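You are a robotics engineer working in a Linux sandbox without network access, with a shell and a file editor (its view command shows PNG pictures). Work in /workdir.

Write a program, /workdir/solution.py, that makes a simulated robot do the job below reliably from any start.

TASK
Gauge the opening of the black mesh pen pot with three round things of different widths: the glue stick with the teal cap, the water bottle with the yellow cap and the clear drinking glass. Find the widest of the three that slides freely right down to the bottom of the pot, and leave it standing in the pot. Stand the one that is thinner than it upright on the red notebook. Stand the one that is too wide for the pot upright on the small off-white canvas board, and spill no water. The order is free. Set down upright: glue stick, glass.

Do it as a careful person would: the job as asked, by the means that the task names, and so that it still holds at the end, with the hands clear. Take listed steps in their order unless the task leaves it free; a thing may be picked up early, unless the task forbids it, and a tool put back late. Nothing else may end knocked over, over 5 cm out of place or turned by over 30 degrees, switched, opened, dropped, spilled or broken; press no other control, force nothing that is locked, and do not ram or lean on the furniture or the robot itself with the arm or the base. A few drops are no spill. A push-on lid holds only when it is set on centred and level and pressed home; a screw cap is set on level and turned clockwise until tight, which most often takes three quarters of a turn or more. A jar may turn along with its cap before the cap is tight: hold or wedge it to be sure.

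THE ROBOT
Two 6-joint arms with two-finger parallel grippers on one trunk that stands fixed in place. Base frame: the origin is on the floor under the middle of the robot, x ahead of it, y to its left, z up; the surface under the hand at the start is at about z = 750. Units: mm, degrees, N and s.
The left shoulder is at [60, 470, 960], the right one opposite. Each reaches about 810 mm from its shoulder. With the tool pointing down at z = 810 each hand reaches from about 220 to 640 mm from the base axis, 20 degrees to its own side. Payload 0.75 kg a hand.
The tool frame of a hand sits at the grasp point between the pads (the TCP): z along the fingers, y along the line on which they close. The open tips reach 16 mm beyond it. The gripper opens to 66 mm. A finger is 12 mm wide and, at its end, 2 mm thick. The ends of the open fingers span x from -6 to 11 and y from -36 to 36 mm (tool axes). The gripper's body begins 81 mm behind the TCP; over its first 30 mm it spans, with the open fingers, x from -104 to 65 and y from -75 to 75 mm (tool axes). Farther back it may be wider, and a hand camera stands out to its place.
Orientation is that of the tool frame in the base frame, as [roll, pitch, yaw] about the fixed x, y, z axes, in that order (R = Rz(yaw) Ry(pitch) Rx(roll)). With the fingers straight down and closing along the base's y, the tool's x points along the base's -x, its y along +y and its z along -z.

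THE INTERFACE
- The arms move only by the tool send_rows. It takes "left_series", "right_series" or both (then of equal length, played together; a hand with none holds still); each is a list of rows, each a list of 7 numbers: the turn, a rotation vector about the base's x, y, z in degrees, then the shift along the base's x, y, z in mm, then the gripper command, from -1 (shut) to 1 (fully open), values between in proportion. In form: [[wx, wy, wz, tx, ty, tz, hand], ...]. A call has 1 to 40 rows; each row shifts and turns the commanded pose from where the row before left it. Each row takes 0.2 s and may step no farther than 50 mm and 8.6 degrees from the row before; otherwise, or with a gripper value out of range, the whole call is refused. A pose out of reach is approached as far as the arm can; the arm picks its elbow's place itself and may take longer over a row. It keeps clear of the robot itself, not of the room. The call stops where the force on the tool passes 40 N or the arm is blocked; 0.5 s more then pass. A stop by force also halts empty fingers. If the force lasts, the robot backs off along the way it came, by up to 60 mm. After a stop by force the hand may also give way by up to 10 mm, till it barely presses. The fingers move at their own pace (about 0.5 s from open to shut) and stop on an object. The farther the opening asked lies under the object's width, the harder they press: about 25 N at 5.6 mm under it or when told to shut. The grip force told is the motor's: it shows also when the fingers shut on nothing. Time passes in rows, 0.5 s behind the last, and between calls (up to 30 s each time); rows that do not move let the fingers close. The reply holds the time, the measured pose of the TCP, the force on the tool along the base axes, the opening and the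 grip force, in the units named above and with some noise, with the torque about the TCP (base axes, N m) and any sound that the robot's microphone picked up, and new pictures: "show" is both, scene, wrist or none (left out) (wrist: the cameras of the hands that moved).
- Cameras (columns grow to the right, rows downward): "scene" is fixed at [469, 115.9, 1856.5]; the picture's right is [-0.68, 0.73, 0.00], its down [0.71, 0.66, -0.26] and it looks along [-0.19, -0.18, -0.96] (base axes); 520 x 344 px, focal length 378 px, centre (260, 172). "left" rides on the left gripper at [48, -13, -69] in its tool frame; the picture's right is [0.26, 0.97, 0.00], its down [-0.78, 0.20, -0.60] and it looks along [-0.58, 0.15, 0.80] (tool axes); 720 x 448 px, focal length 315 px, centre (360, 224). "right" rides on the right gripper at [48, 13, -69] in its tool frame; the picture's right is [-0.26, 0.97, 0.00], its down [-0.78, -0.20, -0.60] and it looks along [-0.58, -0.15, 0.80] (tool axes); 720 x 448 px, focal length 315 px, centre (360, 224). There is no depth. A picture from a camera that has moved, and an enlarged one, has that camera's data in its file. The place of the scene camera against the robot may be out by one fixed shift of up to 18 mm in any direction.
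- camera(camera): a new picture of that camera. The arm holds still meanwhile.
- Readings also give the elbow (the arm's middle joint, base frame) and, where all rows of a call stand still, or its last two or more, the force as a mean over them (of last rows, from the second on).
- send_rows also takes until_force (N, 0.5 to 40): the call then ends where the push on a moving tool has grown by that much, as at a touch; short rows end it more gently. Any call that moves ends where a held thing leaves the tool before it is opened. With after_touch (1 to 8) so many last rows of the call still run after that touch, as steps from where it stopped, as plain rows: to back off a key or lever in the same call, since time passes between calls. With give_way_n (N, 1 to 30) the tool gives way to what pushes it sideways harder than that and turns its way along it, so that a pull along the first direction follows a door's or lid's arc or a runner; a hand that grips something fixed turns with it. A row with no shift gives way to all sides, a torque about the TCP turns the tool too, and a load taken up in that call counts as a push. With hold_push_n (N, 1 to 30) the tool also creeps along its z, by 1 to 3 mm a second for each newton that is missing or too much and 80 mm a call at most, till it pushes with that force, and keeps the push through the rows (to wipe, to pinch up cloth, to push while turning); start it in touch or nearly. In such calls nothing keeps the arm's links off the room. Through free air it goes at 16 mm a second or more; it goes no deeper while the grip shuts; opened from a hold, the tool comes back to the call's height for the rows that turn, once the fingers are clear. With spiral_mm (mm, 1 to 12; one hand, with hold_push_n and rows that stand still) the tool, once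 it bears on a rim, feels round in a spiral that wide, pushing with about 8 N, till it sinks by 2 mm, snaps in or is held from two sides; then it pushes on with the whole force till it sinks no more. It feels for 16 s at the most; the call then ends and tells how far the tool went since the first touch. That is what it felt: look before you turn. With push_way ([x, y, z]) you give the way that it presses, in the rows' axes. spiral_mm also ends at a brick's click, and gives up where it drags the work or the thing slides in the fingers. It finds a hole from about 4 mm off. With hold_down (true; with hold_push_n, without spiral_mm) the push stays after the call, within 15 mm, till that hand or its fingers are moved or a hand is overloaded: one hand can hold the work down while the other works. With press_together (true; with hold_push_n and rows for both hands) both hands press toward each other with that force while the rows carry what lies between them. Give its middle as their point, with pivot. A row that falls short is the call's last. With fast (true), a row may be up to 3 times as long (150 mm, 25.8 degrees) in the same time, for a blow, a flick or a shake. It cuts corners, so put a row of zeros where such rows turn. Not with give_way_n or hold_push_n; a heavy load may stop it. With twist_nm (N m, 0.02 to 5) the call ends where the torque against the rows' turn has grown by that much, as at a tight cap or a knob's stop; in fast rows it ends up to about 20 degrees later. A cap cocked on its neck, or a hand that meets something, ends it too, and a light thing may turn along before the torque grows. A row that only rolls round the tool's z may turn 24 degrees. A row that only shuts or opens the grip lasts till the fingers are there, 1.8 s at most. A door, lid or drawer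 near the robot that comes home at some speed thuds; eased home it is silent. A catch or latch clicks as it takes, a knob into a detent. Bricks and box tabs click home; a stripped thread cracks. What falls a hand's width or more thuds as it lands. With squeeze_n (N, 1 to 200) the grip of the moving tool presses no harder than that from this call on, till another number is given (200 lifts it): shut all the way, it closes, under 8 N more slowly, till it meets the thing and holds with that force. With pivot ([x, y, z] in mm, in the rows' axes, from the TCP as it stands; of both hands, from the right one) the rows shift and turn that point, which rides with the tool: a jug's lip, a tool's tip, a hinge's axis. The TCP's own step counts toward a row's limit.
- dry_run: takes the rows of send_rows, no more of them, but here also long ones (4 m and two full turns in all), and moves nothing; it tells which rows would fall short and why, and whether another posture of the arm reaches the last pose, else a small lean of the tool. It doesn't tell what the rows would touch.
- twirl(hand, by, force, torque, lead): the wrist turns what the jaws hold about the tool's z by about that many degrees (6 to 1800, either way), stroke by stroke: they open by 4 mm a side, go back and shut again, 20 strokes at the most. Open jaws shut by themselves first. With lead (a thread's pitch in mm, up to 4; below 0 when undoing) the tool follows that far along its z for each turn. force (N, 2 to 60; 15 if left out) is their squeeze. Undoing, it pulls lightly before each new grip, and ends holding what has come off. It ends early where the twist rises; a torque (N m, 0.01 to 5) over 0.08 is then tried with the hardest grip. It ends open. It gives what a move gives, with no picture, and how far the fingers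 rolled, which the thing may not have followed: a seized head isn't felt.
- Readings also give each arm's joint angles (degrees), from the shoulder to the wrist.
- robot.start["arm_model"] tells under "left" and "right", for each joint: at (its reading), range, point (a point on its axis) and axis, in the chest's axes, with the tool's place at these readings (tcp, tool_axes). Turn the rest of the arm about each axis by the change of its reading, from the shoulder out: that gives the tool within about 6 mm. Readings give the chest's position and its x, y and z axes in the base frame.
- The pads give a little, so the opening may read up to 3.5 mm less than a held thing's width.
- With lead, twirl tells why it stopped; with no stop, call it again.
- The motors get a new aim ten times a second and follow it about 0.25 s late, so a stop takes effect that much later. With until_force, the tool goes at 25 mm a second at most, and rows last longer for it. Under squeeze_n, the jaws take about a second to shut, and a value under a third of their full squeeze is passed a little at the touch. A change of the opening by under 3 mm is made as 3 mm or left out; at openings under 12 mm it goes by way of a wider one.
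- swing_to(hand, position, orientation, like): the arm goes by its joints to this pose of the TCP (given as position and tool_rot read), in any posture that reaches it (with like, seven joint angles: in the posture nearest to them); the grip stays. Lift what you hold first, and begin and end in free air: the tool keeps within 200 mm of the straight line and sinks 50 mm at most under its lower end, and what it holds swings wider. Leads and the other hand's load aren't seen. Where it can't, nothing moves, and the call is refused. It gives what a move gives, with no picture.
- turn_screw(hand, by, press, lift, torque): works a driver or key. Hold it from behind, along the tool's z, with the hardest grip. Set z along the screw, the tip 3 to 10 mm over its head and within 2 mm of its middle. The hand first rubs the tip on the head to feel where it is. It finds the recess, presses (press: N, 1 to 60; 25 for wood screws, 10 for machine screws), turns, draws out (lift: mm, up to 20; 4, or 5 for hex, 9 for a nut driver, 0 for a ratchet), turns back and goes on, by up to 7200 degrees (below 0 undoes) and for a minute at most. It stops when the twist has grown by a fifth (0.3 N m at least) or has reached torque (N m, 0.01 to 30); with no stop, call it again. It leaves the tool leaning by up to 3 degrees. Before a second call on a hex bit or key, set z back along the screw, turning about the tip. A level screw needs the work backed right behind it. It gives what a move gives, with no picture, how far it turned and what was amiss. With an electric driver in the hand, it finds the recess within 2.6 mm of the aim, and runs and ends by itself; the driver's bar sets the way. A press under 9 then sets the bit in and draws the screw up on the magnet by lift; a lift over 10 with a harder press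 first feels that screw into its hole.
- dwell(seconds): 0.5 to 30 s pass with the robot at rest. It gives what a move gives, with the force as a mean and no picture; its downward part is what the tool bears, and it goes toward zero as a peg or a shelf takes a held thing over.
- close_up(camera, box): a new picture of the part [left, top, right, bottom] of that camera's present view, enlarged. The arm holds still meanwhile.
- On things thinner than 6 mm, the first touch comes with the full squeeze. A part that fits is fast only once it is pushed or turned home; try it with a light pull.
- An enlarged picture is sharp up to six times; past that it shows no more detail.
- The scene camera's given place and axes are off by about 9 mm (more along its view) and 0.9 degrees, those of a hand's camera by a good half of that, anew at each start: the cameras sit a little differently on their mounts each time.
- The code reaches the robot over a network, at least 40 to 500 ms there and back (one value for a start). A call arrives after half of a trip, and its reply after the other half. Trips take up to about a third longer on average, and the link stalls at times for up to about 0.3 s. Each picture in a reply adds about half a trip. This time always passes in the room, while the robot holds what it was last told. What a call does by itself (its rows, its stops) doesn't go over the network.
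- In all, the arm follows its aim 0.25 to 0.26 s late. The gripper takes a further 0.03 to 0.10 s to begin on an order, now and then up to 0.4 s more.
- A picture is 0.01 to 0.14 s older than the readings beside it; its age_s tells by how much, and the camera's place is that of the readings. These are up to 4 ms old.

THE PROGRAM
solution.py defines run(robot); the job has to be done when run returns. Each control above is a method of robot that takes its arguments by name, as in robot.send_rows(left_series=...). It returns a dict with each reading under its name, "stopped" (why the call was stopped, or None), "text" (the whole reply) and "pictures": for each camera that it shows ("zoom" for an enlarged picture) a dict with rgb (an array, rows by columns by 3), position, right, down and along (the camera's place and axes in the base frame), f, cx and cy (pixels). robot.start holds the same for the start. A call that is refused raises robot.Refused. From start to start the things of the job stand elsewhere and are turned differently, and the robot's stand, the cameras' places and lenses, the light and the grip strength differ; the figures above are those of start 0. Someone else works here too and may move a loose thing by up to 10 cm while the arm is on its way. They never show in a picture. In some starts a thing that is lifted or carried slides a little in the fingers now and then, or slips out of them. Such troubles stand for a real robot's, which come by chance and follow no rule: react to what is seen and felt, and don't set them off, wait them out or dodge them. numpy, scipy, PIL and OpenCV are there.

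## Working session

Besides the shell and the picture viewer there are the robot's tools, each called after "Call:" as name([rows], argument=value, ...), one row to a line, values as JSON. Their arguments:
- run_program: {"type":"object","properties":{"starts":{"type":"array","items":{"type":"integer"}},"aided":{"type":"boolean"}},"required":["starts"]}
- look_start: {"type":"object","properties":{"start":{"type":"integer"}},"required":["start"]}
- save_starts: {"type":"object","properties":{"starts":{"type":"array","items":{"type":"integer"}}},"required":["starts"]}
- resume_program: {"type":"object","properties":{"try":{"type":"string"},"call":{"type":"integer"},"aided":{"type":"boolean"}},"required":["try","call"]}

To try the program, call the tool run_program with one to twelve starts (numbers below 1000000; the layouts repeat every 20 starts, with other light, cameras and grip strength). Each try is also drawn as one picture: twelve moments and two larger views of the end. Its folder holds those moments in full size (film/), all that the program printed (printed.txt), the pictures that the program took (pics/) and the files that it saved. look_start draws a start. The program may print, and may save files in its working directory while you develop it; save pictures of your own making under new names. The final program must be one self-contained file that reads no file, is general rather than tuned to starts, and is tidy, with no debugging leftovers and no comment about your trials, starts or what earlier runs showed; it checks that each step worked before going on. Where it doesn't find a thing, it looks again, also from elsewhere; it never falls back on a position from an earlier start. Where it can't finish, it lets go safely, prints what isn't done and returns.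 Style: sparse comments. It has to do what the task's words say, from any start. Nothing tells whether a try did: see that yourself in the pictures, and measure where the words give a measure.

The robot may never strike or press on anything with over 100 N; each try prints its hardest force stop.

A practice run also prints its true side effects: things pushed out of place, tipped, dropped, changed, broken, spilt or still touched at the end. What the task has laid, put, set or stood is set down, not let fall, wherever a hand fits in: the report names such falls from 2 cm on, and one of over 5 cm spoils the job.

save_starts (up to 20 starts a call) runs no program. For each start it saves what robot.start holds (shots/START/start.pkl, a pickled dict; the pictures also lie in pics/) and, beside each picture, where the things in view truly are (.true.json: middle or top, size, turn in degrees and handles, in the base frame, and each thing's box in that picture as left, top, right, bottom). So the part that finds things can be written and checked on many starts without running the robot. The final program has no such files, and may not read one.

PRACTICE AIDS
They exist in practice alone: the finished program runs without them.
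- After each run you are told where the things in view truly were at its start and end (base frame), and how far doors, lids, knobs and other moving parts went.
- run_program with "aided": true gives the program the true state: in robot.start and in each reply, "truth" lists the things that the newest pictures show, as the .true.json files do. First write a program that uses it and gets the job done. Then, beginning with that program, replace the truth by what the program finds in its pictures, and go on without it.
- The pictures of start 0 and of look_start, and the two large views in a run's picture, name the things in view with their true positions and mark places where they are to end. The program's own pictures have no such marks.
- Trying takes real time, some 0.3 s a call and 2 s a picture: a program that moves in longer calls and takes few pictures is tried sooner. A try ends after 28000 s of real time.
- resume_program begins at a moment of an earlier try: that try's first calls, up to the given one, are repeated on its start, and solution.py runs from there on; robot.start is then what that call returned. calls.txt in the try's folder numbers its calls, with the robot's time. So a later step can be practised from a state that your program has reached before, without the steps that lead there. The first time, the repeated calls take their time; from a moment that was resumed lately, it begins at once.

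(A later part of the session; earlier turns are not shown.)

```bash
cd /workdir && ls && wc -l src/*.py dev/*.py && cat src/a_head.py src/b_arm.py src/c_map.py
```

```text
camerr.py
dev
pics
runs
shots
solution.py
src
start0
tab.py
v
    99 src/a_head.py
   140 src/b_arm.py
   195 src/c_map.py
   209 src/d_find.py
   222 src/e_cell.py
   323 src/f_job.py
    22 dev/e1.py
    11 dev/e2.py
    28 dev/e3.py
    36 dev/e3b.py
    14 dev/e4.py
    55 dev/e5.py
    29 dev/fitm.py
    31 dev/kin.py
    74 dev/log.py
    43 dev/off.py
    82 dev/sfm.py
    54 dev/sim.py
     7 dev/t1.py
    14 dev/t10.py
    12 dev/t11.py
    32 dev/t12.py
    29 dev/t13.py
    10 dev/t14.py
     7 dev/t15.py
    13 dev/t2.py
    23 dev/t3.py
    21 dev/t4.py
    12 dev/t5.py
    17 dev/t6.py
    14 dev/t7.py
    14 dev/t8.py
    14 dev/t9.py
     4 dev/v1.py
    11 dev/v2.py
     4 dev/v3.py
  1925 total
"""Gauge the pen pot: bottle into the pot, glue stick onto the notebook, glass onto the canvas board.

The hand cameras first map the desk, which also calibrates both arms. Units: mm, degrees, N.
"""
from collections import namedtuple
from contextlib import suppress
from functools import cached_property
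from itertools import combinations, product

import cv2
import numpy as np
from scipy import ndimage, optimize
from scipy.sparse import csgraph
from scipy.spatial import distance
from scipy.spatial.transform import Rotation

DESK = 750.0
UP = np.array([0.0, 0.0, 1.0])
JAWS = 66.0
AREA = np.array([[215, -600], [690, 600]])
SIDES = {"left": 1, "right": -1}


class Trouble(Exception):
    """A step did not work."""


def rot(vector):
    return cv2.Rodrigues(np.radians(np.asarray(vector, float)))[0]


def rotvec(matrix):
    return Rotation.from_matrix(matrix).as_rotvec(degrees=True)


def norm(v):
    return np.linalg.norm(v, axis=-1)


def unit(v):
    return v / np.maximum(norm(v), 1e-9)[..., None]


def within(point, area):
    return np.all((point[:2] > area[0]) & (point[:2] < area[1]))


def around(point, reach):
    return np.array([point[:2] - reach, point[:2] + reach])


def at(xy, z):
    return np.array([xy[0], xy[1], z], float)


def heading(azimuth):
    return np.array([np.cos(np.radians(azimuth)), np.sin(np.radians(azimuth))])


def bearing(v):
    return np.degrees(np.arctan2(v[1], v[0]))


def turn_between(a, b, axis):
    a, b = a - axis * (a @ axis), b - axis * (b @ axis)
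    return np.degrees(np.arctan2(np.cross(a, b) @ axis, a @ b))


def tool(azimuth, tilt=0.0):
    """Fingers down, then raised by tilt toward the azimuth; the jaws close across it."""
    return rot([0, 0, azimuth]) @ rot([0, -tilt, 0]) @ np.diag([-1.0, 1.0, -1.0])


def between(a, b, share):
    return a[0] + share * (b[0] - a[0]), rot(share * rotvec(b[1] @ a[1].T)) @ a[1]


def span(a, b):
    """Distance between two poses, with a degree of turn counted as 5 mm."""
    return max(norm(a[0] - b[0]), 5 * norm(rotvec(a[1] @ b[1].T)))


def skew(v):
    return np.cross(np.eye(3), v[..., None, :])


def blur(image, sigma):
    return cv2.GaussianBlur(image, (0, 0), sigma)


def lattice(across, low, high):
    return np.array(list(product(range(-across, across + 1), range(-across, across + 1), range(low, high + 1))), float)


def grid(low, high, pitch, z):
    x, y = np.meshgrid(np.arange(low[0], high[0], pitch), np.arange(low[1], high[1], pitch), indexing="ij")
    return np.dstack([x, y, np.full(x.shape, float(z))])


class Arm:
    """Kinematics of one arm, with the errors between its readings and its true pose."""

    JOINTS = [0, 1, 3, 4, 5, 6]
    # Joint offsets, sag of shoulder, elbow and wrist, base shift, camera turn, camera shift.
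    SPREAD = np.array([0.8, 0.4, 0.4, 2.5, 2, 2.5] + [0.2, 0.2, 0.4] + [0.4] * 3 + [0.5] * 3 + [7.0] * 3)
    SLACK = np.array([0.1, 1.0, 0.5, 0.15, 0.15, 0.15])
    FINGER = np.array([[2, 2, 10, 6], [2, 4, -4, 10], [3, 8, -22, 15], [3, 14, -45, 21], [3, 17, -68, 26]])
    BODY = np.array([[x, y, -98, 20] for x in (-86, -53, -20, 14, 47) for y in (-57, -28, 0, 28, 57)]
                    + [[0, y, -135, 45] for y in (-30, 30)] + [[0, 0, -170, 45]])

    def __init__(self, side, start):
        model = start["arm_model"][side]
        chest, origin = np.array(start["chest axes"]).T, np.array(start["chest position"])
        self.side, self.sign = side, SIDES[side]
        self.range = np.array(model["range"])[self.JOINTS]
        self.points = np.array(model["point"])[self.JOINTS] @ chest.T + origin
        self.axes = unit(np.array(model["axis"])[self.JOINTS] @ chest.T)
        self.tcp = chest @ model["tcp"] + origin
        self.frame = Rotation.from_matrix(chest @ np.array(model["tool_axes"]).T).as_matrix()
        self.tcp, self.frame, self.points, self.axes = self.chain(-np.array(model["at"])[self.JOINTS])
        self.shoulder = self.points[1]
        self.error = np.zeros(len(self.SPREAD))
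        self.grip, self.load, self.slack = 1.0, None, np.zeros(6)
        self.read(start)
        p, R = self.chain(self.q)[:2]
        picture = start["pictures"][side]
        self.mount = R.T @ (picture["position"] - p), R.T @ camera_axes(picture)

    def read(self, reply):
        self.opening = reply[self.side + "_opening"]
        q = np.array(reply[self.side + "_joint angles"])[self.JOINTS]
        p, _, points, axes = self.chain(q)
        J = np.radians(np.cross(axes, p - points)).T
        self.q = q + J.T @ np.linalg.solve(J @ J.T + 9 * np.eye(3), reply[self.side + "_position"] - p)

    def chain(self, q):
        R, t, points, axes = np.eye(3), np.zeros(3), [], []
        for point, axis, angle in zip(self.points, self.axes, q):
            points.append(R @ point + t)
            axes.append(R @ axis)
            R = R @ rot(axis * angle)
            t = points[-1] - R @ point
        return R @ self.tcp + t, R @ self.frame, np.array(points), np.array(axes)

    def offsets(self, q, error):
        p, _, points, axes = self.chain(q)
        lever = -np.cross(axes, (p + points[4]) / 2 - points)[:, 2]
        offsets = error[:6].copy()
        offsets[[1, 2, 4]] += error[6:9] * lever[[1, 2, 4]] / [400, 300, 100]
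        return offsets

    def pose(self, q=None, error=None):
        q = self.q if q is None else q
        error = self.error if error is None else error
        p, R = self.chain(q + self.offsets(q, error))[:2]
        return p + error[9:12], R

    def lens(self, error=None):
        error = self.error if error is None else error
        return self.mount[0] + error[15:18], rot(error[12:15]) @ self.mount[1]

    def camera(self, q=None, error=None):
        p, R = self.pose(q, error)
        place, axes = self.lens(error)
        return p + R @ place, R @ axes

    def solve(self, p, R, bend=1, spare=10):
        """Joint readings for a true pose, with the wrist bent down (1) or up (-1); None if too near a limit."""
        shoulder, elbow, wrist = self.points[[1, 2, 4]]
        a = self.axes
        goal = p - self.error[9:12] + R @ self.frame.T @ (wrist - self.tcp) - shoulder
        upper, fore = elbow - shoulder, wrist - elbow
        cosine = (goal @ goal - upper @ upper - fore @ fore) / (2 * norm(upper) * norm(fore))
        if abs(cosine) > 0.985 - 0.005 * spare:
            return None
        q = np.zeros(6)
        q[0] = turn_between(np.cross(a[1], UP), goal, a[0])
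        q[2] = np.degrees(np.arccos(cosine)) - turn_between(upper, fore, a[2])
        q[1] = turn_between(upper + rot(a[2] * q[2]) @ fore, rot(-a[0] * q[0]) @ goal, a[1])
        rest = (rot(a[0] * q[0]) @ rot(a[1] * q[1]) @ rot(a[2] * q[2])).T @ R @ self.frame.T
        hinge = bend * unit(np.cross(a[3], rest @ a[5] * np.sign(a[3] @ a[5])))
        q[3] = turn_between(a[4], hinge, a[3])
        q[4] = turn_between(a[5], rest @ a[5], hinge)
        q[5] = turn_between(a[4], (rot(a[3] * q[3]) @ rot(a[4] * q[4])).T @ rest @ a[4], a[5])
        q -= self.offsets(q, self.error)
        inside = np.all((q > self.range[:, 0] + 1 + spare) & (q < self.range[:, 1] - 1 - spare))
        return q if inside and bend * q[4] > 10 + spare else None

    def line(self, a, b):
        """Joint readings along the straight way between two poses; None if the arm cannot follow it."""
        shares = np.linspace(0, 1, int(span(a, b) / 25) + 2)
        path = [self.solve(*between(a, b, share), self.bend, 0) for share in shares]
        if any(q is None for q in path) or abs(np.diff(path, axis=0)).max() > 25:
            return None
        return path

    def rows(self, path, step):
        """Rows along a path of joint readings; they ease in and out and take up the joints' slack."""
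        poses = [self.chain(q)[:2] for q in path]
        marks = np.cumsum([0] + [span(a, b) + 1e-6 for a, b in zip(poses, poses[1:])])
        share = np.linspace(0, 1, int(1.6 * marks[-1] / step) + 3)
        joints = np.array([np.interp(marks[-1] * (1 - np.cos(np.pi * share)) / 2, marks, column)
                           for column in np.transpose(path)]).T
        aims = [joints[0] + self.slack]
        for i, q in enumerate(joints):
            ahead = joints[min(i + 5, len(joints) - 1)] - joints[max(i - 1, 0)]
            wanted = np.where(abs(ahead) > 0.15, np.sign(ahead) * self.SLACK, self.slack)
            rate = 0.5 if i else 2.5
            self.slack = self.slack + np.clip(wanted - self.slack, -rate, rate)
            aims.append(q + self.slack)
        poses = [self.chain(q)[:2] for q in aims]
        return [[float(x) for x in (*rotvec(B @ A.T), *(b - a), self.grip)]
                for (a, A), (b, B) in zip(poses, poses[1:])] + self.still(1)

    def still(self, count):
        return [[0.0] * 6 + [float(self.grip)]] * count

    @property
    def bend(self):
        return 1 if self.q[4] > 0 else -1

    @property
    def hanging(self):
        """The foot of what the hand holds."""
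        p, R = self.pose()
        return p + R @ self.load[1]

    def holding(self, foot, R):
        return foot - R @ self.load[1], R

    def balls(self, q, opening=None):
        """Middles and radii of balls that cover the hand and the arm."""
        p, R, points, _ = self.chain(q + self.offsets(q, self.error))
        fingers = [self.FINGER * [1, side, 1, 1] + [0, side * (opening or self.opening) / 2, 0, 0] for side in (1, -1)]
        hand = np.vstack([*fingers, self.BODY, [48, -13 * self.sign, -72, 30]])
        links = [np.c_[np.linspace(points[i], points[j], 6), np.full(6, 50)] for i, j in ((1, 2), (2, 4))]
        return np.vstack([np.c_[hand[:, :3] @ R.T + p, hand[:, 3]], *links])


def camera_axes(picture):
    return Rotation.from_matrix(np.c_[picture["right"], picture["down"], picture["along"]]).as_matrix()


class View:
    """A hand camera's picture and the best known pose of that camera."""

    FINGER = np.array([[x, y, z] for z, xs, ys in ((18, (-7, 8), (-1, 4)), (-55, (-26, 33), (-1, 34)))
                       for x in xs for y in ys], float)

    def __init__(self, picture, arm, balls):
        self.rgb, self.f = picture["rgb"], picture["f"]
        self.centre = np.array([picture["cx"], picture["cy"]]) - 0.5
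        self.arm, self.q, self.opening, self.balls = arm, arm.q.copy(), arm.opening, balls
        self.P, self.R = arm.camera()

    def project(self, X):
        local = (X - self.P) @ self.R
        return self.f * local[..., :2] / np.maximum(local[..., 2:], 1.0) + self.centre

    def cast(self, uv, z):
        ray = np.concatenate([(uv - self.centre) / self.f, np.ones(uv.shape[:-1] + (1,))], -1) @ self.R.T
        return self.P + ray * ((z - self.P[2]) / np.minimum(ray[..., 2:], -0.05))

    def sample(self, image, X):
        uv = self.project(X).astype(np.float32)
        flat = uv.reshape(-1, uv.shape[-2], 2)
        return cv2.remap(image, flat, None, cv2.INTER_LINEAR).reshape(uv.shape[:-1] + image.shape[2:])

    @cached_property
    def clear(self):
        """1 where neither the hand's own fingers nor the other arm hide the room."""
        place, axes = self.arm.lens()
        mask = np.ones(self.rgb.shape[:2], np.uint8)
        for side in (1, -1):
            local = ((self.FINGER + [0, self.opening / 2, 0]) * [1, side, 1] - place) @ axes
            uv = self.f * local[:, :2] / np.maximum(local[:, 2:], 3.0) + self.centre
            cv2.fillConvexPoly(mask, cv2.convexHull(uv.astype(np.int32)), 0)
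        for ball in self.balls:
            toward = self.P - ball[:3]
            if -toward @ self.R[:, 2] > ball[3] + 20:
                mask[self.silhouette(circle(ball[:3], ball[3] + 12, unit(toward)))] = 0
        return cv2.erode(mask, np.ones((5, 5)), borderValue=0).astype(np.float32)

    def silhouette(self, points):
        hull = cv2.convexHull(np.clip(self.project(points), -5000, 5000).astype(np.int32))
        return cv2.fillConvexPoly(np.zeros(self.rgb.shape[:2], np.uint8), hull, 1) > 0

    @cached_property
    def shade(self):
        grey = cv2.cvtColor(self.rgb, cv2.COLOR_RGB2GRAY).astype(np.float32)
        return np.log(blur(grey, 0.6) + 12)

    @cached_property
    def detail(self):
        return blur(self.shade, 0.8) - blur(self.shade, 3)

    @cached_property
    def features(self):
        """Pixels, descriptors and sizes of the desk's features, found in a view from straight above."""
        pitch = np.clip((self.P[2] - DESK) / 300, 0.9, 1.3)
        X = grid((150, -750), (900, 750), pitch, DESK)
        near = (norm(X - self.P) < 3 * (self.P[2] - DESK)) & ((X - self.P) @ self.R[:, 2] > 50)
        inside = self.sample(np.ones_like(self.shade), X) * near
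        plan = self.sample(self.shade, X) * near
        detail = (plan - inside * blur(plan, 14) / np.maximum(blur(inside, 14), 1e-3))
        image = (128 + 110 * np.tanh(4 * detail)).astype(np.uint8)
        sift = cv2.SIFT_create(4000, contrastThreshold=0.015)
        keys = sift.detect(image, cv2.erode((inside > 0.99).astype(np.uint8), np.ones((9, 9))))
        keys = list({k.pt: cv2.KeyPoint(*k.pt, k.size, 0, k.response, k.octave) for k in keys}.values())
        if len(keys) < 12:
            return np.zeros((0, 2)), np.zeros((0, 128), np.float32), np.zeros(0)
        keys, words = sift.compute(image, keys)
        spots = X[0, 0] + pitch * np.array([(k.pt[1] - 0.25, k.pt[0] - 0.25, 0) for k in keys])
        sizes = pitch * np.array([k.size for k in keys])
        return self.project(spots), np.sqrt(words / np.maximum(words.sum(1, keepdims=True), 1)), sizes


def match(a, b):
    """Pairs of features that show the same spot of the desk in two views."""
    (ua, wa, sa), (ub, wb, sb) = a.features, b.features
    if min(len(ua), len(ub)) < 12:
        return []
    xa, xb = a.cast(ua, DESK)[:, :2], b.cast(ub, DESK)[:, :2]
    likeness = wa @ wb.T * (distance.cdist(xa, xb) < 110)
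    i, j = np.arange(len(ua)), likeness.argmax(1)
    best, mutual = likeness[i, j], likeness.argmax(0)[j] == i
    likeness[i, j] = 0
    good = mutual & (best > 0.85) & (1 - best < 0.7 * (1 - likeness.max(1)))
    good &= (abs(np.log(sa / sb[j])) < 0.4) & (norm(ua - ub[j]) > 3)
    i, j = i[good], j[good]
    if len(i) < 15:
        return []
    inliers = cv2.findHomography(xa[i], xb[j], cv2.RANSAC, 3.0)[1]
    if inliers is None or inliers.sum() < 15:
        return []
    return np.c_[i, j][inliers.ravel() > 0]


def reprojection(X, P, R, f, seen):
    """Pixel errors, with their derivatives by the camera's pose and by the points."""
    offset = X - P
    local = np.einsum("nji,nj->ni", R, offset)
    depth = np.maximum(local[:, 2:], 20.0)
    D = np.concatenate([np.eye(2) * np.ones((len(X), 1, 1)), -(local[:, :2] / depth)[..., None]], 2)
    by_point = D * (f / depth)[..., None] @ R.transpose(0, 2, 1)
    by_pose = np.concatenate([np.radians(by_point @ skew(offset)), -by_point], 2)
    return f * local[:, :2] / depth - seen, by_pose, by_point


def pose_gap(a, b):
    return np.r_[rotvec(a[1] @ b[1].T), a[0] - b[0]]


class DeskMap:
    """Feature points of the desk, adjusted together with the views and the arms' errors."""

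    PLAY = np.array([0.2] * 3 + [0.8] * 3)

    def __init__(self, views, arms):
        self.views, self.arms = views, arms
        tracks = self.tracks()
        if len(tracks) < 80:
            raise Trouble("the cameras see too little of the desk")
        self.owner = np.array([k for k, track in enumerate(tracks) for _ in track])
        self.seer = np.array([v for track in tracks for v, _ in track])
        self.uv = np.array([views[v].features[0][i] for track in tracks for v, i in track])
        self.X = np.array([np.mean([views[v].cast(views[v].features[0][i], DESK) for v, i in track], 0)
                           for track in tracks])
        for step in range(25):
            self.adjust(max(1.0, 30 * 0.7 ** step))

    def tracks(self):
        parent = {}

        def root(x):
            while parent.setdefault(x, x) != x:
                x = parent[x]
            return x

        for a, view in enumerate(self.views):
            for b in range(a):
                for i, j in match(view, self.views[b]):
                    parent[root((a, i))] = root((b, j))
        groups = {}
        for x in list(parent):
            groups.setdefault(root(x), []).append(x)
        return [g for g in groups.values() if len({v for v, _ in g}) == len(g) > 2]

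    def adjust(self, scale):
        views, seer, owner = self.views, self.seer, self.owner
        n, m, k = len(views), len(self.X), len(Arm.SPREAD)
        P, R, centre = (np.array([getattr(v, name) for v in views])[seer] for name in ("P", "R", "centre"))
        f = np.array([[v.f] for v in views])[seer]
        miss, by_pose, by_point = reprojection(self.X[owner], P, R, f, self.uv - centre)
        weight = (4 / (1 + (norm(miss) / scale) ** 2))[:, None, None]
        pose_t, point_t = weight * by_pose.transpose(0, 2, 1), weight * by_point.transpose(0, 2, 1)
        B, b = np.tile(np.eye(3) * 1e-4, (m, 1, 1)), np.zeros((m, 3))
        np.add.at(B, owner, point_t @ by_point)
        np.add.at(b, owner, -(point_t @ miss[..., None])[..., 0])
        height = self.X[:, 2] - DESK
        flat = 0.25 / (1 + (height / max(1.5, scale)) ** 2) ** 2
        B[:, 2, 2] += flat
        b[:, 2] -= flat * height
        W = np.zeros((n, m, 6, 3))
        W[seer, owner] = pose_t @ by_point
        inverse = np.linalg.inv(B)
        Y, W = (x.transpose(0, 2, 1, 3).reshape(6 * n, 3 * m) for x in (W @ inverse, W))
        H, g = np.zeros((6 * n + 2 * k,) * 2), np.zeros(6 * n + 2 * k)
        H[:6 * n, :6 * n], g[:6 * n] = -Y @ W.T, -Y @ b.ravel()
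        slots = {arm: slice(6 * n + k * i, 6 * n + k * (i + 1)) for i, arm in enumerate(self.arms)}
        for i, view in enumerate(views):
            own, mine, arm = slice(6 * i, 6 * i + 6), seer == i, view.arm
            H[own, own] += (pose_t[mine] @ by_pose[mine]).sum(0)
            g[own] -= (pose_t[mine] @ miss[mine][..., None]).sum(0)[:, 0]
            model = arm.camera(view.q)
            J = np.zeros((6, len(g)))
            J[:, own] = np.eye(6)
            J[:, slots[arm]] = -10 * np.array(
                [pose_gap(arm.camera(view.q, arm.error + 0.1 * e), model) for e in np.eye(k)]).T
            J, gap = J / self.PLAY[:, None], pose_gap((view.P, view.R), model) / self.PLAY
            trust = 1 / (1 + gap @ gap / 16)
            H += trust * J.T @ J
            g -= trust * J.T @ gap
        for arm, slot in slots.items():
            H[slot, slot] += np.diag(Arm.SPREAD ** -2)
            g[slot] -= arm.error / Arm.SPREAD ** 2
        step = np.linalg.solve(H, g)
        self.X += (inverse @ (b - (W.T @ step[:6 * n]).reshape(m, 3))[..., None])[..., 0]
        for view, change in zip(views, step[:6 * n].reshape(n, 6)):
            view.P, view.R = view.P + change[3:], rot(change[:3]) @ view.R
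        for arm, slot in slots.items():
            arm.error = arm.error + step[slot]
```

```bash
cd /workdir && cat src/d_find.py
```

```text
COLOURS = {  # hue and its tolerance, least saturation, least value
    "yellow": (24, 7, 110, 80), "teal": (89, 11, 70, 40), "red": (1, 8, 85, 90),
    "white": (0, 90, 0, 140)}
COMPASS = heading(np.arange(0, 360, 10)).T
SHIFTS = np.arange(-20, 20.1, 0.5)


def colour_mask(view, colour):
    hue, tolerance, saturation, value = COLOURS[colour]
    h, s, v = cv2.split(cv2.cvtColor(blur(view.rgb, 0.7), cv2.COLOR_RGB2HSV).astype(np.float32))
    vivid = s < 60 if colour == "white" else s > saturation
    return ((abs((h - hue + 90) % 180 - 90) <= tolerance) & vivid & (v > value)) * view.clear


def outlines(view, colour):
    """For each patch of a colour, how far it extends in each direction; NaN where it is cut off."""
    mask = cv2.morphologyEx(colour_mask(view, colour).astype(np.uint8), cv2.MORPH_CLOSE, np.ones((3, 3)))
    _, labels, stats, _ = cv2.connectedComponentsWithStats(mask)
    inside = cv2.erode(view.clear, np.ones((5, 5)), borderValue=0)
    found = []
    for label in 1 + np.flatnonzero(stats[1:, 4] > 40):
        pixels = cv2.convexHull(np.argwhere(labels == label)[:, ::-1].astype(np.int32))[:, 0]
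        extent = pixels @ COMPASS.T
        u, v = pixels[extent.argmax(0)].T
        found.append(np.where(inside[v, u] > 0, extent.max(0) + 0.3, np.nan))
    return [outline for outline in found if np.isfinite(outline).sum() > 14]


def circle(middle, radius, axis=UP):
    across = unit(np.cross(axis, np.eye(3)[abs(axis).argmin()]))
    return middle + radius * COMPASS @ [across, np.cross(axis, across)]


def outline_gap(view, outline, points):
    """How far, in mm, the outline of some points lies from one that was seen."""
    depth = max((points.mean(0) - view.P) @ view.R[:, 2], 1.0)
    gap = (view.project(points) @ COMPASS.T).max(0) - outline
    return gap[np.isfinite(outline)] * max(depth, 30) / view.f


class Thing:
    """Something on the desk; its foot is the middle of its underside."""

    def __init__(self, name, radius, height):
        self.name, self.radius, self.height = name, radius, height
        self.foot, self.axis = None, UP
        self.cylinders = [(radius, height)]

    @property
    def top(self):
        return self.foot + self.height * self.axis

    def distance(self, points):
        along = (points - self.foot) @ self.axis
        across = norm(points - self.foot - along[:, None] * self.axis)
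        beyond = np.array([np.c_[across - r, abs(along - h / 2) - h / 2] for r, h in self.cylinders])
        return (norm(np.maximum(beyond, 0)) + np.minimum(beyond.max(-1), 0)).min(0)

    def skin(self, foot, axis, margin=0):
        return np.vstack([circle(foot + s * axis, self.radius + margin, axis)[::3]
                          for s in np.linspace(0, self.height + margin, 5)])

    def flanks(self, view, foot, heights, leans):
        """Steps of shade outward across both flanks, by sideways shift, lean and height."""
        side = unit(np.cross(UP, view.P - foot))
        axes = foot + (SHIFTS[:, None, None] + np.outer(np.radians(leans), heights))[..., None] * side
        inner, outer = ([view.sample(view.shade, axes + sign * (self.radius + step) * side + heights[:, None] * UP)
                         for sign in (1, -1)] for step in (-1.2, 0.8))
        return np.subtract(outer, inner)

    def refind(self, view, guess, shifts, demand=1.0):
        """The foot, among some shifts of a guess, that fits a near view best; None if none fits."""
        score = self.evidence(view, guess, shifts)
        best = np.argmax(score * (1 - 0.0004 * norm(shifts) ** 2))
        self.debug = shifts[best], score[best]
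        return guess + shifts[best] if score[best] > demand * self.sure else None


class Capped(Thing):
    """Found by its coloured cap."""

    sure = 0.115

    def __init__(self, name, radius, height, colour, cap_radius, cap_height):
        super().__init__(name, radius, height)
        self.colour, self.cap_radius, self.cap_height = colour, cap_radius, cap_height

    def cap(self, foot, axis=UP):
        return np.vstack([circle(foot + axis * (self.height - drop), self.cap_radius, axis)
                          for drop in (0, self.cap_height)])

    def find(self, views):
        seen = [(view, outline) for view in views for outline in outlines(view, self.colour)]
        most, best = 0, None
        for (view, outline), level in product(seen, (DESK + 1, DESK + 13)):
            known = np.isfinite(outline)
            middle = np.linalg.lstsq(np.c_[COMPASS, np.ones(len(COMPASS))][known], outline[known])[0][:2]
            foot = at(view.cast(middle, level + self.height - self.cap_height / 2), level)
            gaps = np.array([np.mean(abs(outline_gap(*pair, self.cap(foot)))) for pair in seen])
            support = np.maximum(3 - gaps, 0).sum()
            if within(foot, AREA) and support > most and np.sum(gaps < 3) > 1:
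                most, best = support, ([pair for pair, gap in zip(seen, gaps) if gap < 3], foot)
        if best is None:
            return None
        seen, guess = best
        return optimize.least_squares(lambda foot: np.concatenate(
            [outline_gap(*pair, self.cap(foot)) for pair in seen] + [(foot - guess)[2:]]), guess, loss="cauchy").x

    def evidence(self, view, guess, shifts):
        """The mean step in colour across the cap's edges."""
        red, green, blue = cv2.split(blur(view.rgb.astype(np.float32), 1))
        tint = (np.minimum(green, blue) - red) / (green + 20) if self.colour == "teal" else (
            np.minimum(red, green) - blue) / (red + 20)
        toward, r, low = unit(at(view.P - guess, 0)), self.cap_radius - 0.3, self.height - self.cap_height
        edges = [((0, side * r, z), (0, side, 0)) for side in (1, -1) for z in np.linspace(low + 1, self.height - 3, 10)]
        for way in heading(np.arange(-55, 56, 10)).T:
            edges.append((at(r * way, low), -UP))
            above = view.P[2] > guess[2] + self.height
            edges.append((at(-r * way, self.height), at(-0.7 * way, 0.7)) if above else (at(r * way, self.height - 1), UP))
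        points, outward = np.array(edges).transpose(1, 0, 2) @ [toward, np.cross(UP, toward), UP]
        X, tint = guess + points + shifts[:, None], np.clip(tint, 0, 0.6)
        return np.mean(view.sample(tint, X - outward) - view.sample(tint, X + outward), 1)


class Vessel(Thing):
    """Found by its rim. The glass looks paler than the desk; the pot does not, or has the bottle in it."""

    sure = 0.25

    def __init__(self, name, radius, height, pale):
        super().__init__(name, radius, height)
        self.pale = pale

    def score(self, views, X, radius):
        """Evidence for a circular line round each point of a grid."""
        along = across = cover = 0
        for view in views:
            plan = blur(view.sample(view.shade, X), 1.3)
            shown = view.sample(view.clear, X) * (norm(X - view.P) < 2.2 * (view.P[2] - X[0, 0, 2]))
            xx, yy, xy = (cv2.Sobel(plan, cv2.CV_32F, *order) / 4 for order in ((0, 2), (2, 0), (1, 1)))
            gain = shown * np.tanh((xx + yy) / 0.005) / (np.hypot(xx - yy, 2 * xy) + 0.015)
            along, across, cover = along + (xx - yy) * gain, across + 2 * xy * gain, cover + shown
        spots = grid((-45, -45), (46, 46), 1, 0)
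        ring, angle = np.exp(-(norm(spots) - radius) ** 2 / 1.3), 2 * np.arctan2(spots[..., 1], spots[..., 0])
        along, across, cover = (cv2.filter2D(image, -1, weight * ring / ring.sum(), borderType=0) for image, weight
                                in ((along, np.cos(angle)), (across, np.sin(angle)), (cover, 1)))
        return (along + across) / (cover + 0.5)

    def paleness(self, views, foot):
        body = np.vstack([circle(foot + 35 * UP, r) for r in (8, 16, 24)])
        desk = np.vstack([circle(foot, r) for r in (50, 70, 90)])
        steps = []
        for view in views:
            shown = view.sample(view.clear, desk) > 0.5
            if view.sample(view.clear, body).min() > 0.5 and shown.mean() > 0.3:
                steps.append(np.median(view.sample(view.shade, body))
                             - np.percentile(view.sample(view.shade, desk)[shown], 35))
        return np.median(steps) if steps else np.nan

    def find(self, views, taken=None):
        X = grid(AREA[0] - 48, AREA[1] + 48, 1, DESK + self.height - 1.5)
        score = self.score(views, X, self.radius - 1.5)
        peaks = np.argwhere((score == ndimage.maximum_filter(score, 61)) & (score > self.sure))
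        for i, j in sorted(peaks, key=lambda peak: -score[tuple(peak)]):
            near = np.s_[max(i - 2, 0):i + 3, max(j - 2, 0):j + 3]
            weight = np.maximum(score[near] - 0.7 * score[i, j], 0)
            foot = at(np.tensordot(weight, X[near], 2) / weight.sum(), DESK)
            if taken is not None and norm((foot - taken)[:2]) < 30:
                if not self.pale and norm((foot - taken)[:2]) < 12:
                    return foot
            elif within(foot, AREA) and (self.paleness(views, foot) > 0.15) == self.pale:
                return foot
        return None

    def evidence(self, view, guess, shifts):
        result = np.zeros(len(shifts))
        for rise in np.unique(shifts[:, 2]):
            X = grid(*around(guess, 70), 1, guess[2] + rise + self.height - 1.5)
            level = shifts[:, 2] == rise
            result[level] = self.score([view], X, self.radius - 1.5)[tuple(np.rint(shifts[level, :2] + 70).astype(int).T)]
        return result


class Flat(Thing):
    """A rectangle of one colour that lies on the desk."""

    def __init__(self, name, size, height, colour):
        super().__init__(name, min(size) / 2, height)
        self.size, self.colour, self.turn = np.array(size), colour, 0

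    def distance(self, points):
        return (abs((points - self.foot) @ rot(self.turn * UP))[..., :2] - self.size / 2).max(-1)

    def find(self, views):
        X = grid(AREA[0] - 100, AREA[1] + 100, 4, DESK + self.height)
        votes = cover = 0
        for view in views:
            shown = view.sample(view.clear, X) * (norm(X - view.P) < 2.2 * (view.P[2] - DESK))
            votes, cover = votes + shown * (2 * view.sample(colour_mask(view, self.colour), X) - 1), cover + shown
        votes, spots, best = votes / np.maximum(cover, 1), grid((-160,) * 2, (161,) * 2, 4, 0), 0
        for turn in range(0, 180, 5):
            beyond = (abs(spots @ rot([0, 0, turn]))[..., :2] - self.size / 2).max(-1)
            face, margin = beyond < 0, (beyond > 0) & (beyond < 16)
            score = cv2.filter2D(votes, -1, (face / face.sum() - margin / margin.sum()) / 2, borderType=0)
            if score.max() > best:
                best, self.turn, foot = score.max(), turn, at(X[np.unravel_index(score.argmax(), score.shape)], DESK)
        return foot if best > 0.5 and within(foot, AREA) else None
```

```bash
cd /workdir && cat src/e_cell.py
```

```text
class Cell:
    """The robot, what it knows of the desk, and its moves."""

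    # Views of the left hand: TCP, azimuth and tilt. The right hand mirrors them. The last is where a hand rests.
    TOUR = [(320, 400, 1100, 0, -5), (430, 400, 1080, -80, -15), (430, 260, 1080, -110, 10), (370, 210, 1090, -55, 0),
            (320, 80, 1080, -40, -3), (290, 130, 1090, -5, 5), (400, 150, 1070, 55, -15), (300, 300, 1070, -20, 20),
            (380, 330, 1090, -80, 5)]

    def __init__(self, robot, things):
        self.robot, self.things, self.map, self.posts = robot, things, None, {}
        self.arms = [Arm(side, robot.start) for side in SIDES]
        self.random = np.random.default_rng(0)

    def call(self, control, **arguments):
        reply = getattr(self.robot, control)(**arguments)
        if "left_position" in reply:
            for arm in self.arms:
                arm.read(reply)
        return reply

    def play(self, rows):
        """False if the force reading ended the move, as friction alone may do in a stretched arm."""
        count = max(map(len, rows.values()))
        series = {arm.side + "_series": part + arm.still(count - len(part)) for arm, part in rows.items()}
        for first in range(0, count, 40):
            stopped = self.call("send_rows", **{name: part[first:first + 40] for name, part in series.items()})["stopped"]
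            if stopped and "force" not in stopped:
                raise Trouble(stopped)
            if stopped:
                for arm in rows:
                    arm.slack = np.zeros(6)
                return False
        return True

    def other(self, arm):
        return self.arms[arm is self.arms[0]]

    def clearance(self, arm, q, ignore=(), opening=None):
        """Least distance from the arm, and from what it holds, to anything else."""
        balls = arm.balls(q, opening)
        x, y, z, r = balls.T
        gaps = [z - r - DESK - 12, np.maximum(x - 205, z - 835) - r, np.maximum(690 - x, z - 880) - r,
                np.maximum.reduce([550 - x, abs(y) - 260, 1185 - z]) - r]
        if arm.load:
            thing, foot, axis = arm.load
            p, R = arm.pose(q)
            skin = thing.skin(p + R @ foot, R @ axis)
            balls, ignore = np.vstack([balls, np.c_[skin, np.zeros(len(skin))]]), (*ignore, thing)
        gaps += [thing.distance(balls[:, :3]) - balls[:, 3] for thing in self.solids() if thing not in ignore]
        others = self.other(arm).balls(self.other(arm).q)
        gaps.append((distance.cdist(balls[:, :3], others[:, :3]) - others[:, 3]).min(1) - balls[:, 3] - 15)
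        return min(gap.min() for gap in gaps)

    def route(self, arm, goal, upright=False):
        """Poses that lead to the goal clear of everything; upright ones keep their tilt and stay low if they can."""
        if arm.solve(*goal, arm.bend, 0) is None:
            raise Trouble("a pose is out of reach")
        tries = ((40, 0, 0, 0), (40, 80, 80, 110), (25, 200, 80, 110), (10, 400, 80, 110))
        if upright:
            tries = ((20, 0, 0, 0), (20, 80, 40, 0), (10, 100, 40, 0), (10, 300, 70, 0), (10, 400, 60, 200))
        for margin, count, width, rise in tries:
            nodes = [arm.pose(), goal]
            for _ in range(count):
                p, R = between(*nodes[:2], np.clip(self.random.uniform(-0.4, 1.4), 0, 1))
                shift, turn = self.random.normal(size=(2, 3))
                nodes.append((p + at(shift * width, abs(shift[2]) * rise), rot(turn * (25 * UP if upright else 14)) @ R))
            way = self.connect(arm, nodes, margin)
            if way:
                return way
        raise Trouble("there is no free way")

    def connect(self, arm, nodes, margin):
        """The shortest free way from the first pose to the second by way of the others."""
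        joints = [arm.q] + [arm.solve(*node, arm.bend, 10 if i else 0) for i, node in enumerate(nodes[1:])]
        ends = [(arm.chain(q)[0], self.clearance(arm, q) - 3) for q in joints[:2]]

        def free(q):
            near = min(room + margin / 160 * norm(arm.chain(q)[0] - p) for p, room in ends)
            return self.clearance(arm, q) > min(margin, near)

        nodes = [node for node, q in zip(nodes, joints) if q is not None and free(q)]
        places = [np.r_[p, 80 * R.ravel()] for p, R in nodes]
        costs, checked = distance.cdist(places, places) + 40, set()
        for _ in range(200):
            before, way = csgraph.dijkstra(costs, indices=1, return_predecessors=True)[1], [0]
            while way[-1] > 1 or len(way) == 1:
                way.append(before[way[-1]])
            if way[-1] < 0:
                break
            for i, j in set(zip(way, way[1:])) - checked:
                path = arm.line(nodes[i], nodes[j])
                if path is None or not all(map(free, path)):
                    costs[i, j] = costs[j, i] = 0
                    break
                checked.add((i, j))
            else:
                return [nodes[i] for i in way[1:]]
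        return None

    def glide(self, arm, goal, step=15):
        for _ in range(3):
            path = arm.line(arm.pose(), goal)
            if path is None:
                raise Trouble("a pose is out of reach")
            if self.play({arm: arm.rows(path, step)}):
                return
        raise Trouble("something is in the way")

    def settle(self, arm, goal, within=1.5):
        """Close the gap that sag and friction leave."""
        for _ in range(6):
            p, R = arm.pose()
            if max(norm((p - goal[0]) * [1, 1, 0.4]), 2 * norm(rotvec(R @ goal[1].T))) < within:
                break
            self.glide(arm, goal)

    def travel(self, arm, goal, within=8):
        for pose in self.route(arm, goal):
            self.glide(arm, pose, 30)
            self.settle(arm, pose, 15)
        self.settle(arm, goal, within)

    def flip(self, arm):
        """Bend the wrist the other way, high up at the arm's own side."""
        azimuth = -10 * arm.sign
        poses = {bend: (at(arm.shoulder[:2] + reach * heading(azimuth), 1080), tool(azimuth, tilt))
                 for bend, reach, tilt in ((1, 400, 20), (-1, 560, 95))}
        self.travel(arm, poses[arm.bend], 20)
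        q = arm.solve(*poses[-arm.bend], -arm.bend)
        p, R = arm.chain(q)[:2]
        self.call("swing_to", hand=arm.side, position=p.tolist(), like=np.insert(q, 2, 0).tolist(),
                  orientation=Rotation.from_matrix(R).as_euler("xyz", degrees=True).tolist())
        arm.slack = np.zeros(6)
        if abs(arm.q - q).max() > 15:
            raise Trouble("the wrist did not turn over")

    def jaws(self, arm, opening):
        arm.grip = 2 * opening / JAWS - 1
        if not any(self.play({arm: arm.still(3)}) for _ in range(3)):
            raise Trouble("the fingers are held up")

    def look(self, arm):
        other = self.other(arm)
        return View(self.call("camera", camera=arm.side)["pictures"][arm.side], arm, other.balls(other.q))

    def vantage(self, arm, point, azimuth, ignore):
        """A free pose from which the hand's camera sees a point along some azimuth; None if there is none."""
        place, axes = arm.lens()
        ray = axes @ unit(np.array([0, -0.2, 1]))
        others = self.other(arm).balls(self.other(arm).q)
        for reach, elevation in product((280, 330, 390, 460), (35, 45, 27)):
            R = tool(azimuth, 90 - elevation - np.degrees(np.arctan2(-ray[0], ray[2])))
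            R = rot(UP * turn_between(R @ ray, at(heading(azimuth), 0), UP)) @ R
            pose = point - reach * R @ ray - R @ place, R
            q, sight = arm.solve(*pose), np.linspace(point, point - reach * R @ ray, 15)
            gaps = [thing.distance(sight) for thing in self.solids() if thing not in ignore]
            gaps.append(distance.cdist(sight, others[:, :3]) - others[:, 3])
            if q is not None and self.clearance(arm, q) > 30 and min(map(np.min, gaps)) > 35:
                return pose
        return None

    def watch(self, arm, point, ignore):
        """Two views of a point from well apart."""
        ahead = bearing(point - arm.shoulder)
        spots = {turn: self.vantage(arm, point, ahead + turn, ignore) for turn in range(-75, 76, 15)}
        turns = [turn for turn in spots if spots[turn]]
        if not turns:
            raise Trouble("there is no place to watch from")
        pair = min(product(turns, turns), key=lambda ab: abs(ab[0] - ab[1] - 65) + abs(sum(ab)) / 8)
        views = []
        for pose in sorted((spots[turn] for turn in pair), key=lambda pose: span(pose, arm.pose())):
            self.travel(arm, pose, 30)
            views.append(self.look(arm))
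        self.debug = pair, [norm(spots[t][0]-point) for t in pair]
        return views

    def solids(self):
        return [thing for thing in self.things if thing.foot is not None and not isinstance(thing, Flat)]

    def stop(self, arm, number):
        x, y, z, azimuth, tilt = self.TOUR[number]
        return at((x, y * arm.sign), z), tool(azimuth * arm.sign, tilt)

    def survey(self):
        views = []
        for numbers in zip(range(9), (0, 4, 5, 7, 1, 2, 3, 6, 8)):
            goals = {arm: arm.solve(*self.stop(arm, number), spare=0) for arm, number in zip(self.arms, numbers)}
            if not any(self.play({arm: arm.rows(np.linspace(arm.q, q, 12), 30) + arm.still(1)
                                  for arm, q in goals.items()}) for _ in range(3)):
                raise Trouble("something is in the way")
            views += [self.look(arm) for arm in self.arms]
        self.map = self.map or DeskMap(views, self.arms)
        self.posts = dict(zip(self.arms, views[-2:]))
        return views

    def survey_alone(self, arm):
        views = []
        for number in range(9):
            with suppress(Trouble):
                if self.clearance(arm, arm.solve(*self.stop(arm, number), spare=0)) > 35:
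                    self.travel(arm, self.stop(arm, number), 30)
                    views.append(self.look(arm))
        self.posts[arm] = self.look(arm)
        return views

    def disturbed(self, arm, handled):
        """The things that the resting other hand no longer sees as it did."""
        before, after = self.posts[self.other(arm)], self.look(self.other(arm))
        shown = cv2.erode(before.clear * after.clear, np.ones((7, 7))) > 0
        for foot in [handled.foot] + ([arm.hanging] if arm.load else []):
            shown &= ~after.silhouette(handled.skin(foot - 15 * UP, UP, 25))
        things, self.debug = [], {}
        for thing in self.things:
            if thing is not handled and thing.foot is not None:
                mask = shown & after.silhouette(thing.skin(thing.foot, thing.axis, 30 if thing.height < 20 else 5))
                a, b = before.detail[mask], after.detail[mask]
                change = (a - b) @ (a - b) / (a @ a + b @ b + 0.0003 * len(a) + 0.1)
                self.debug[thing.name[-4:]] = change, len(a), (a @ a) / (len(a) + 1)
                if change > 0.5:
                    things.append(thing)
        return things
```

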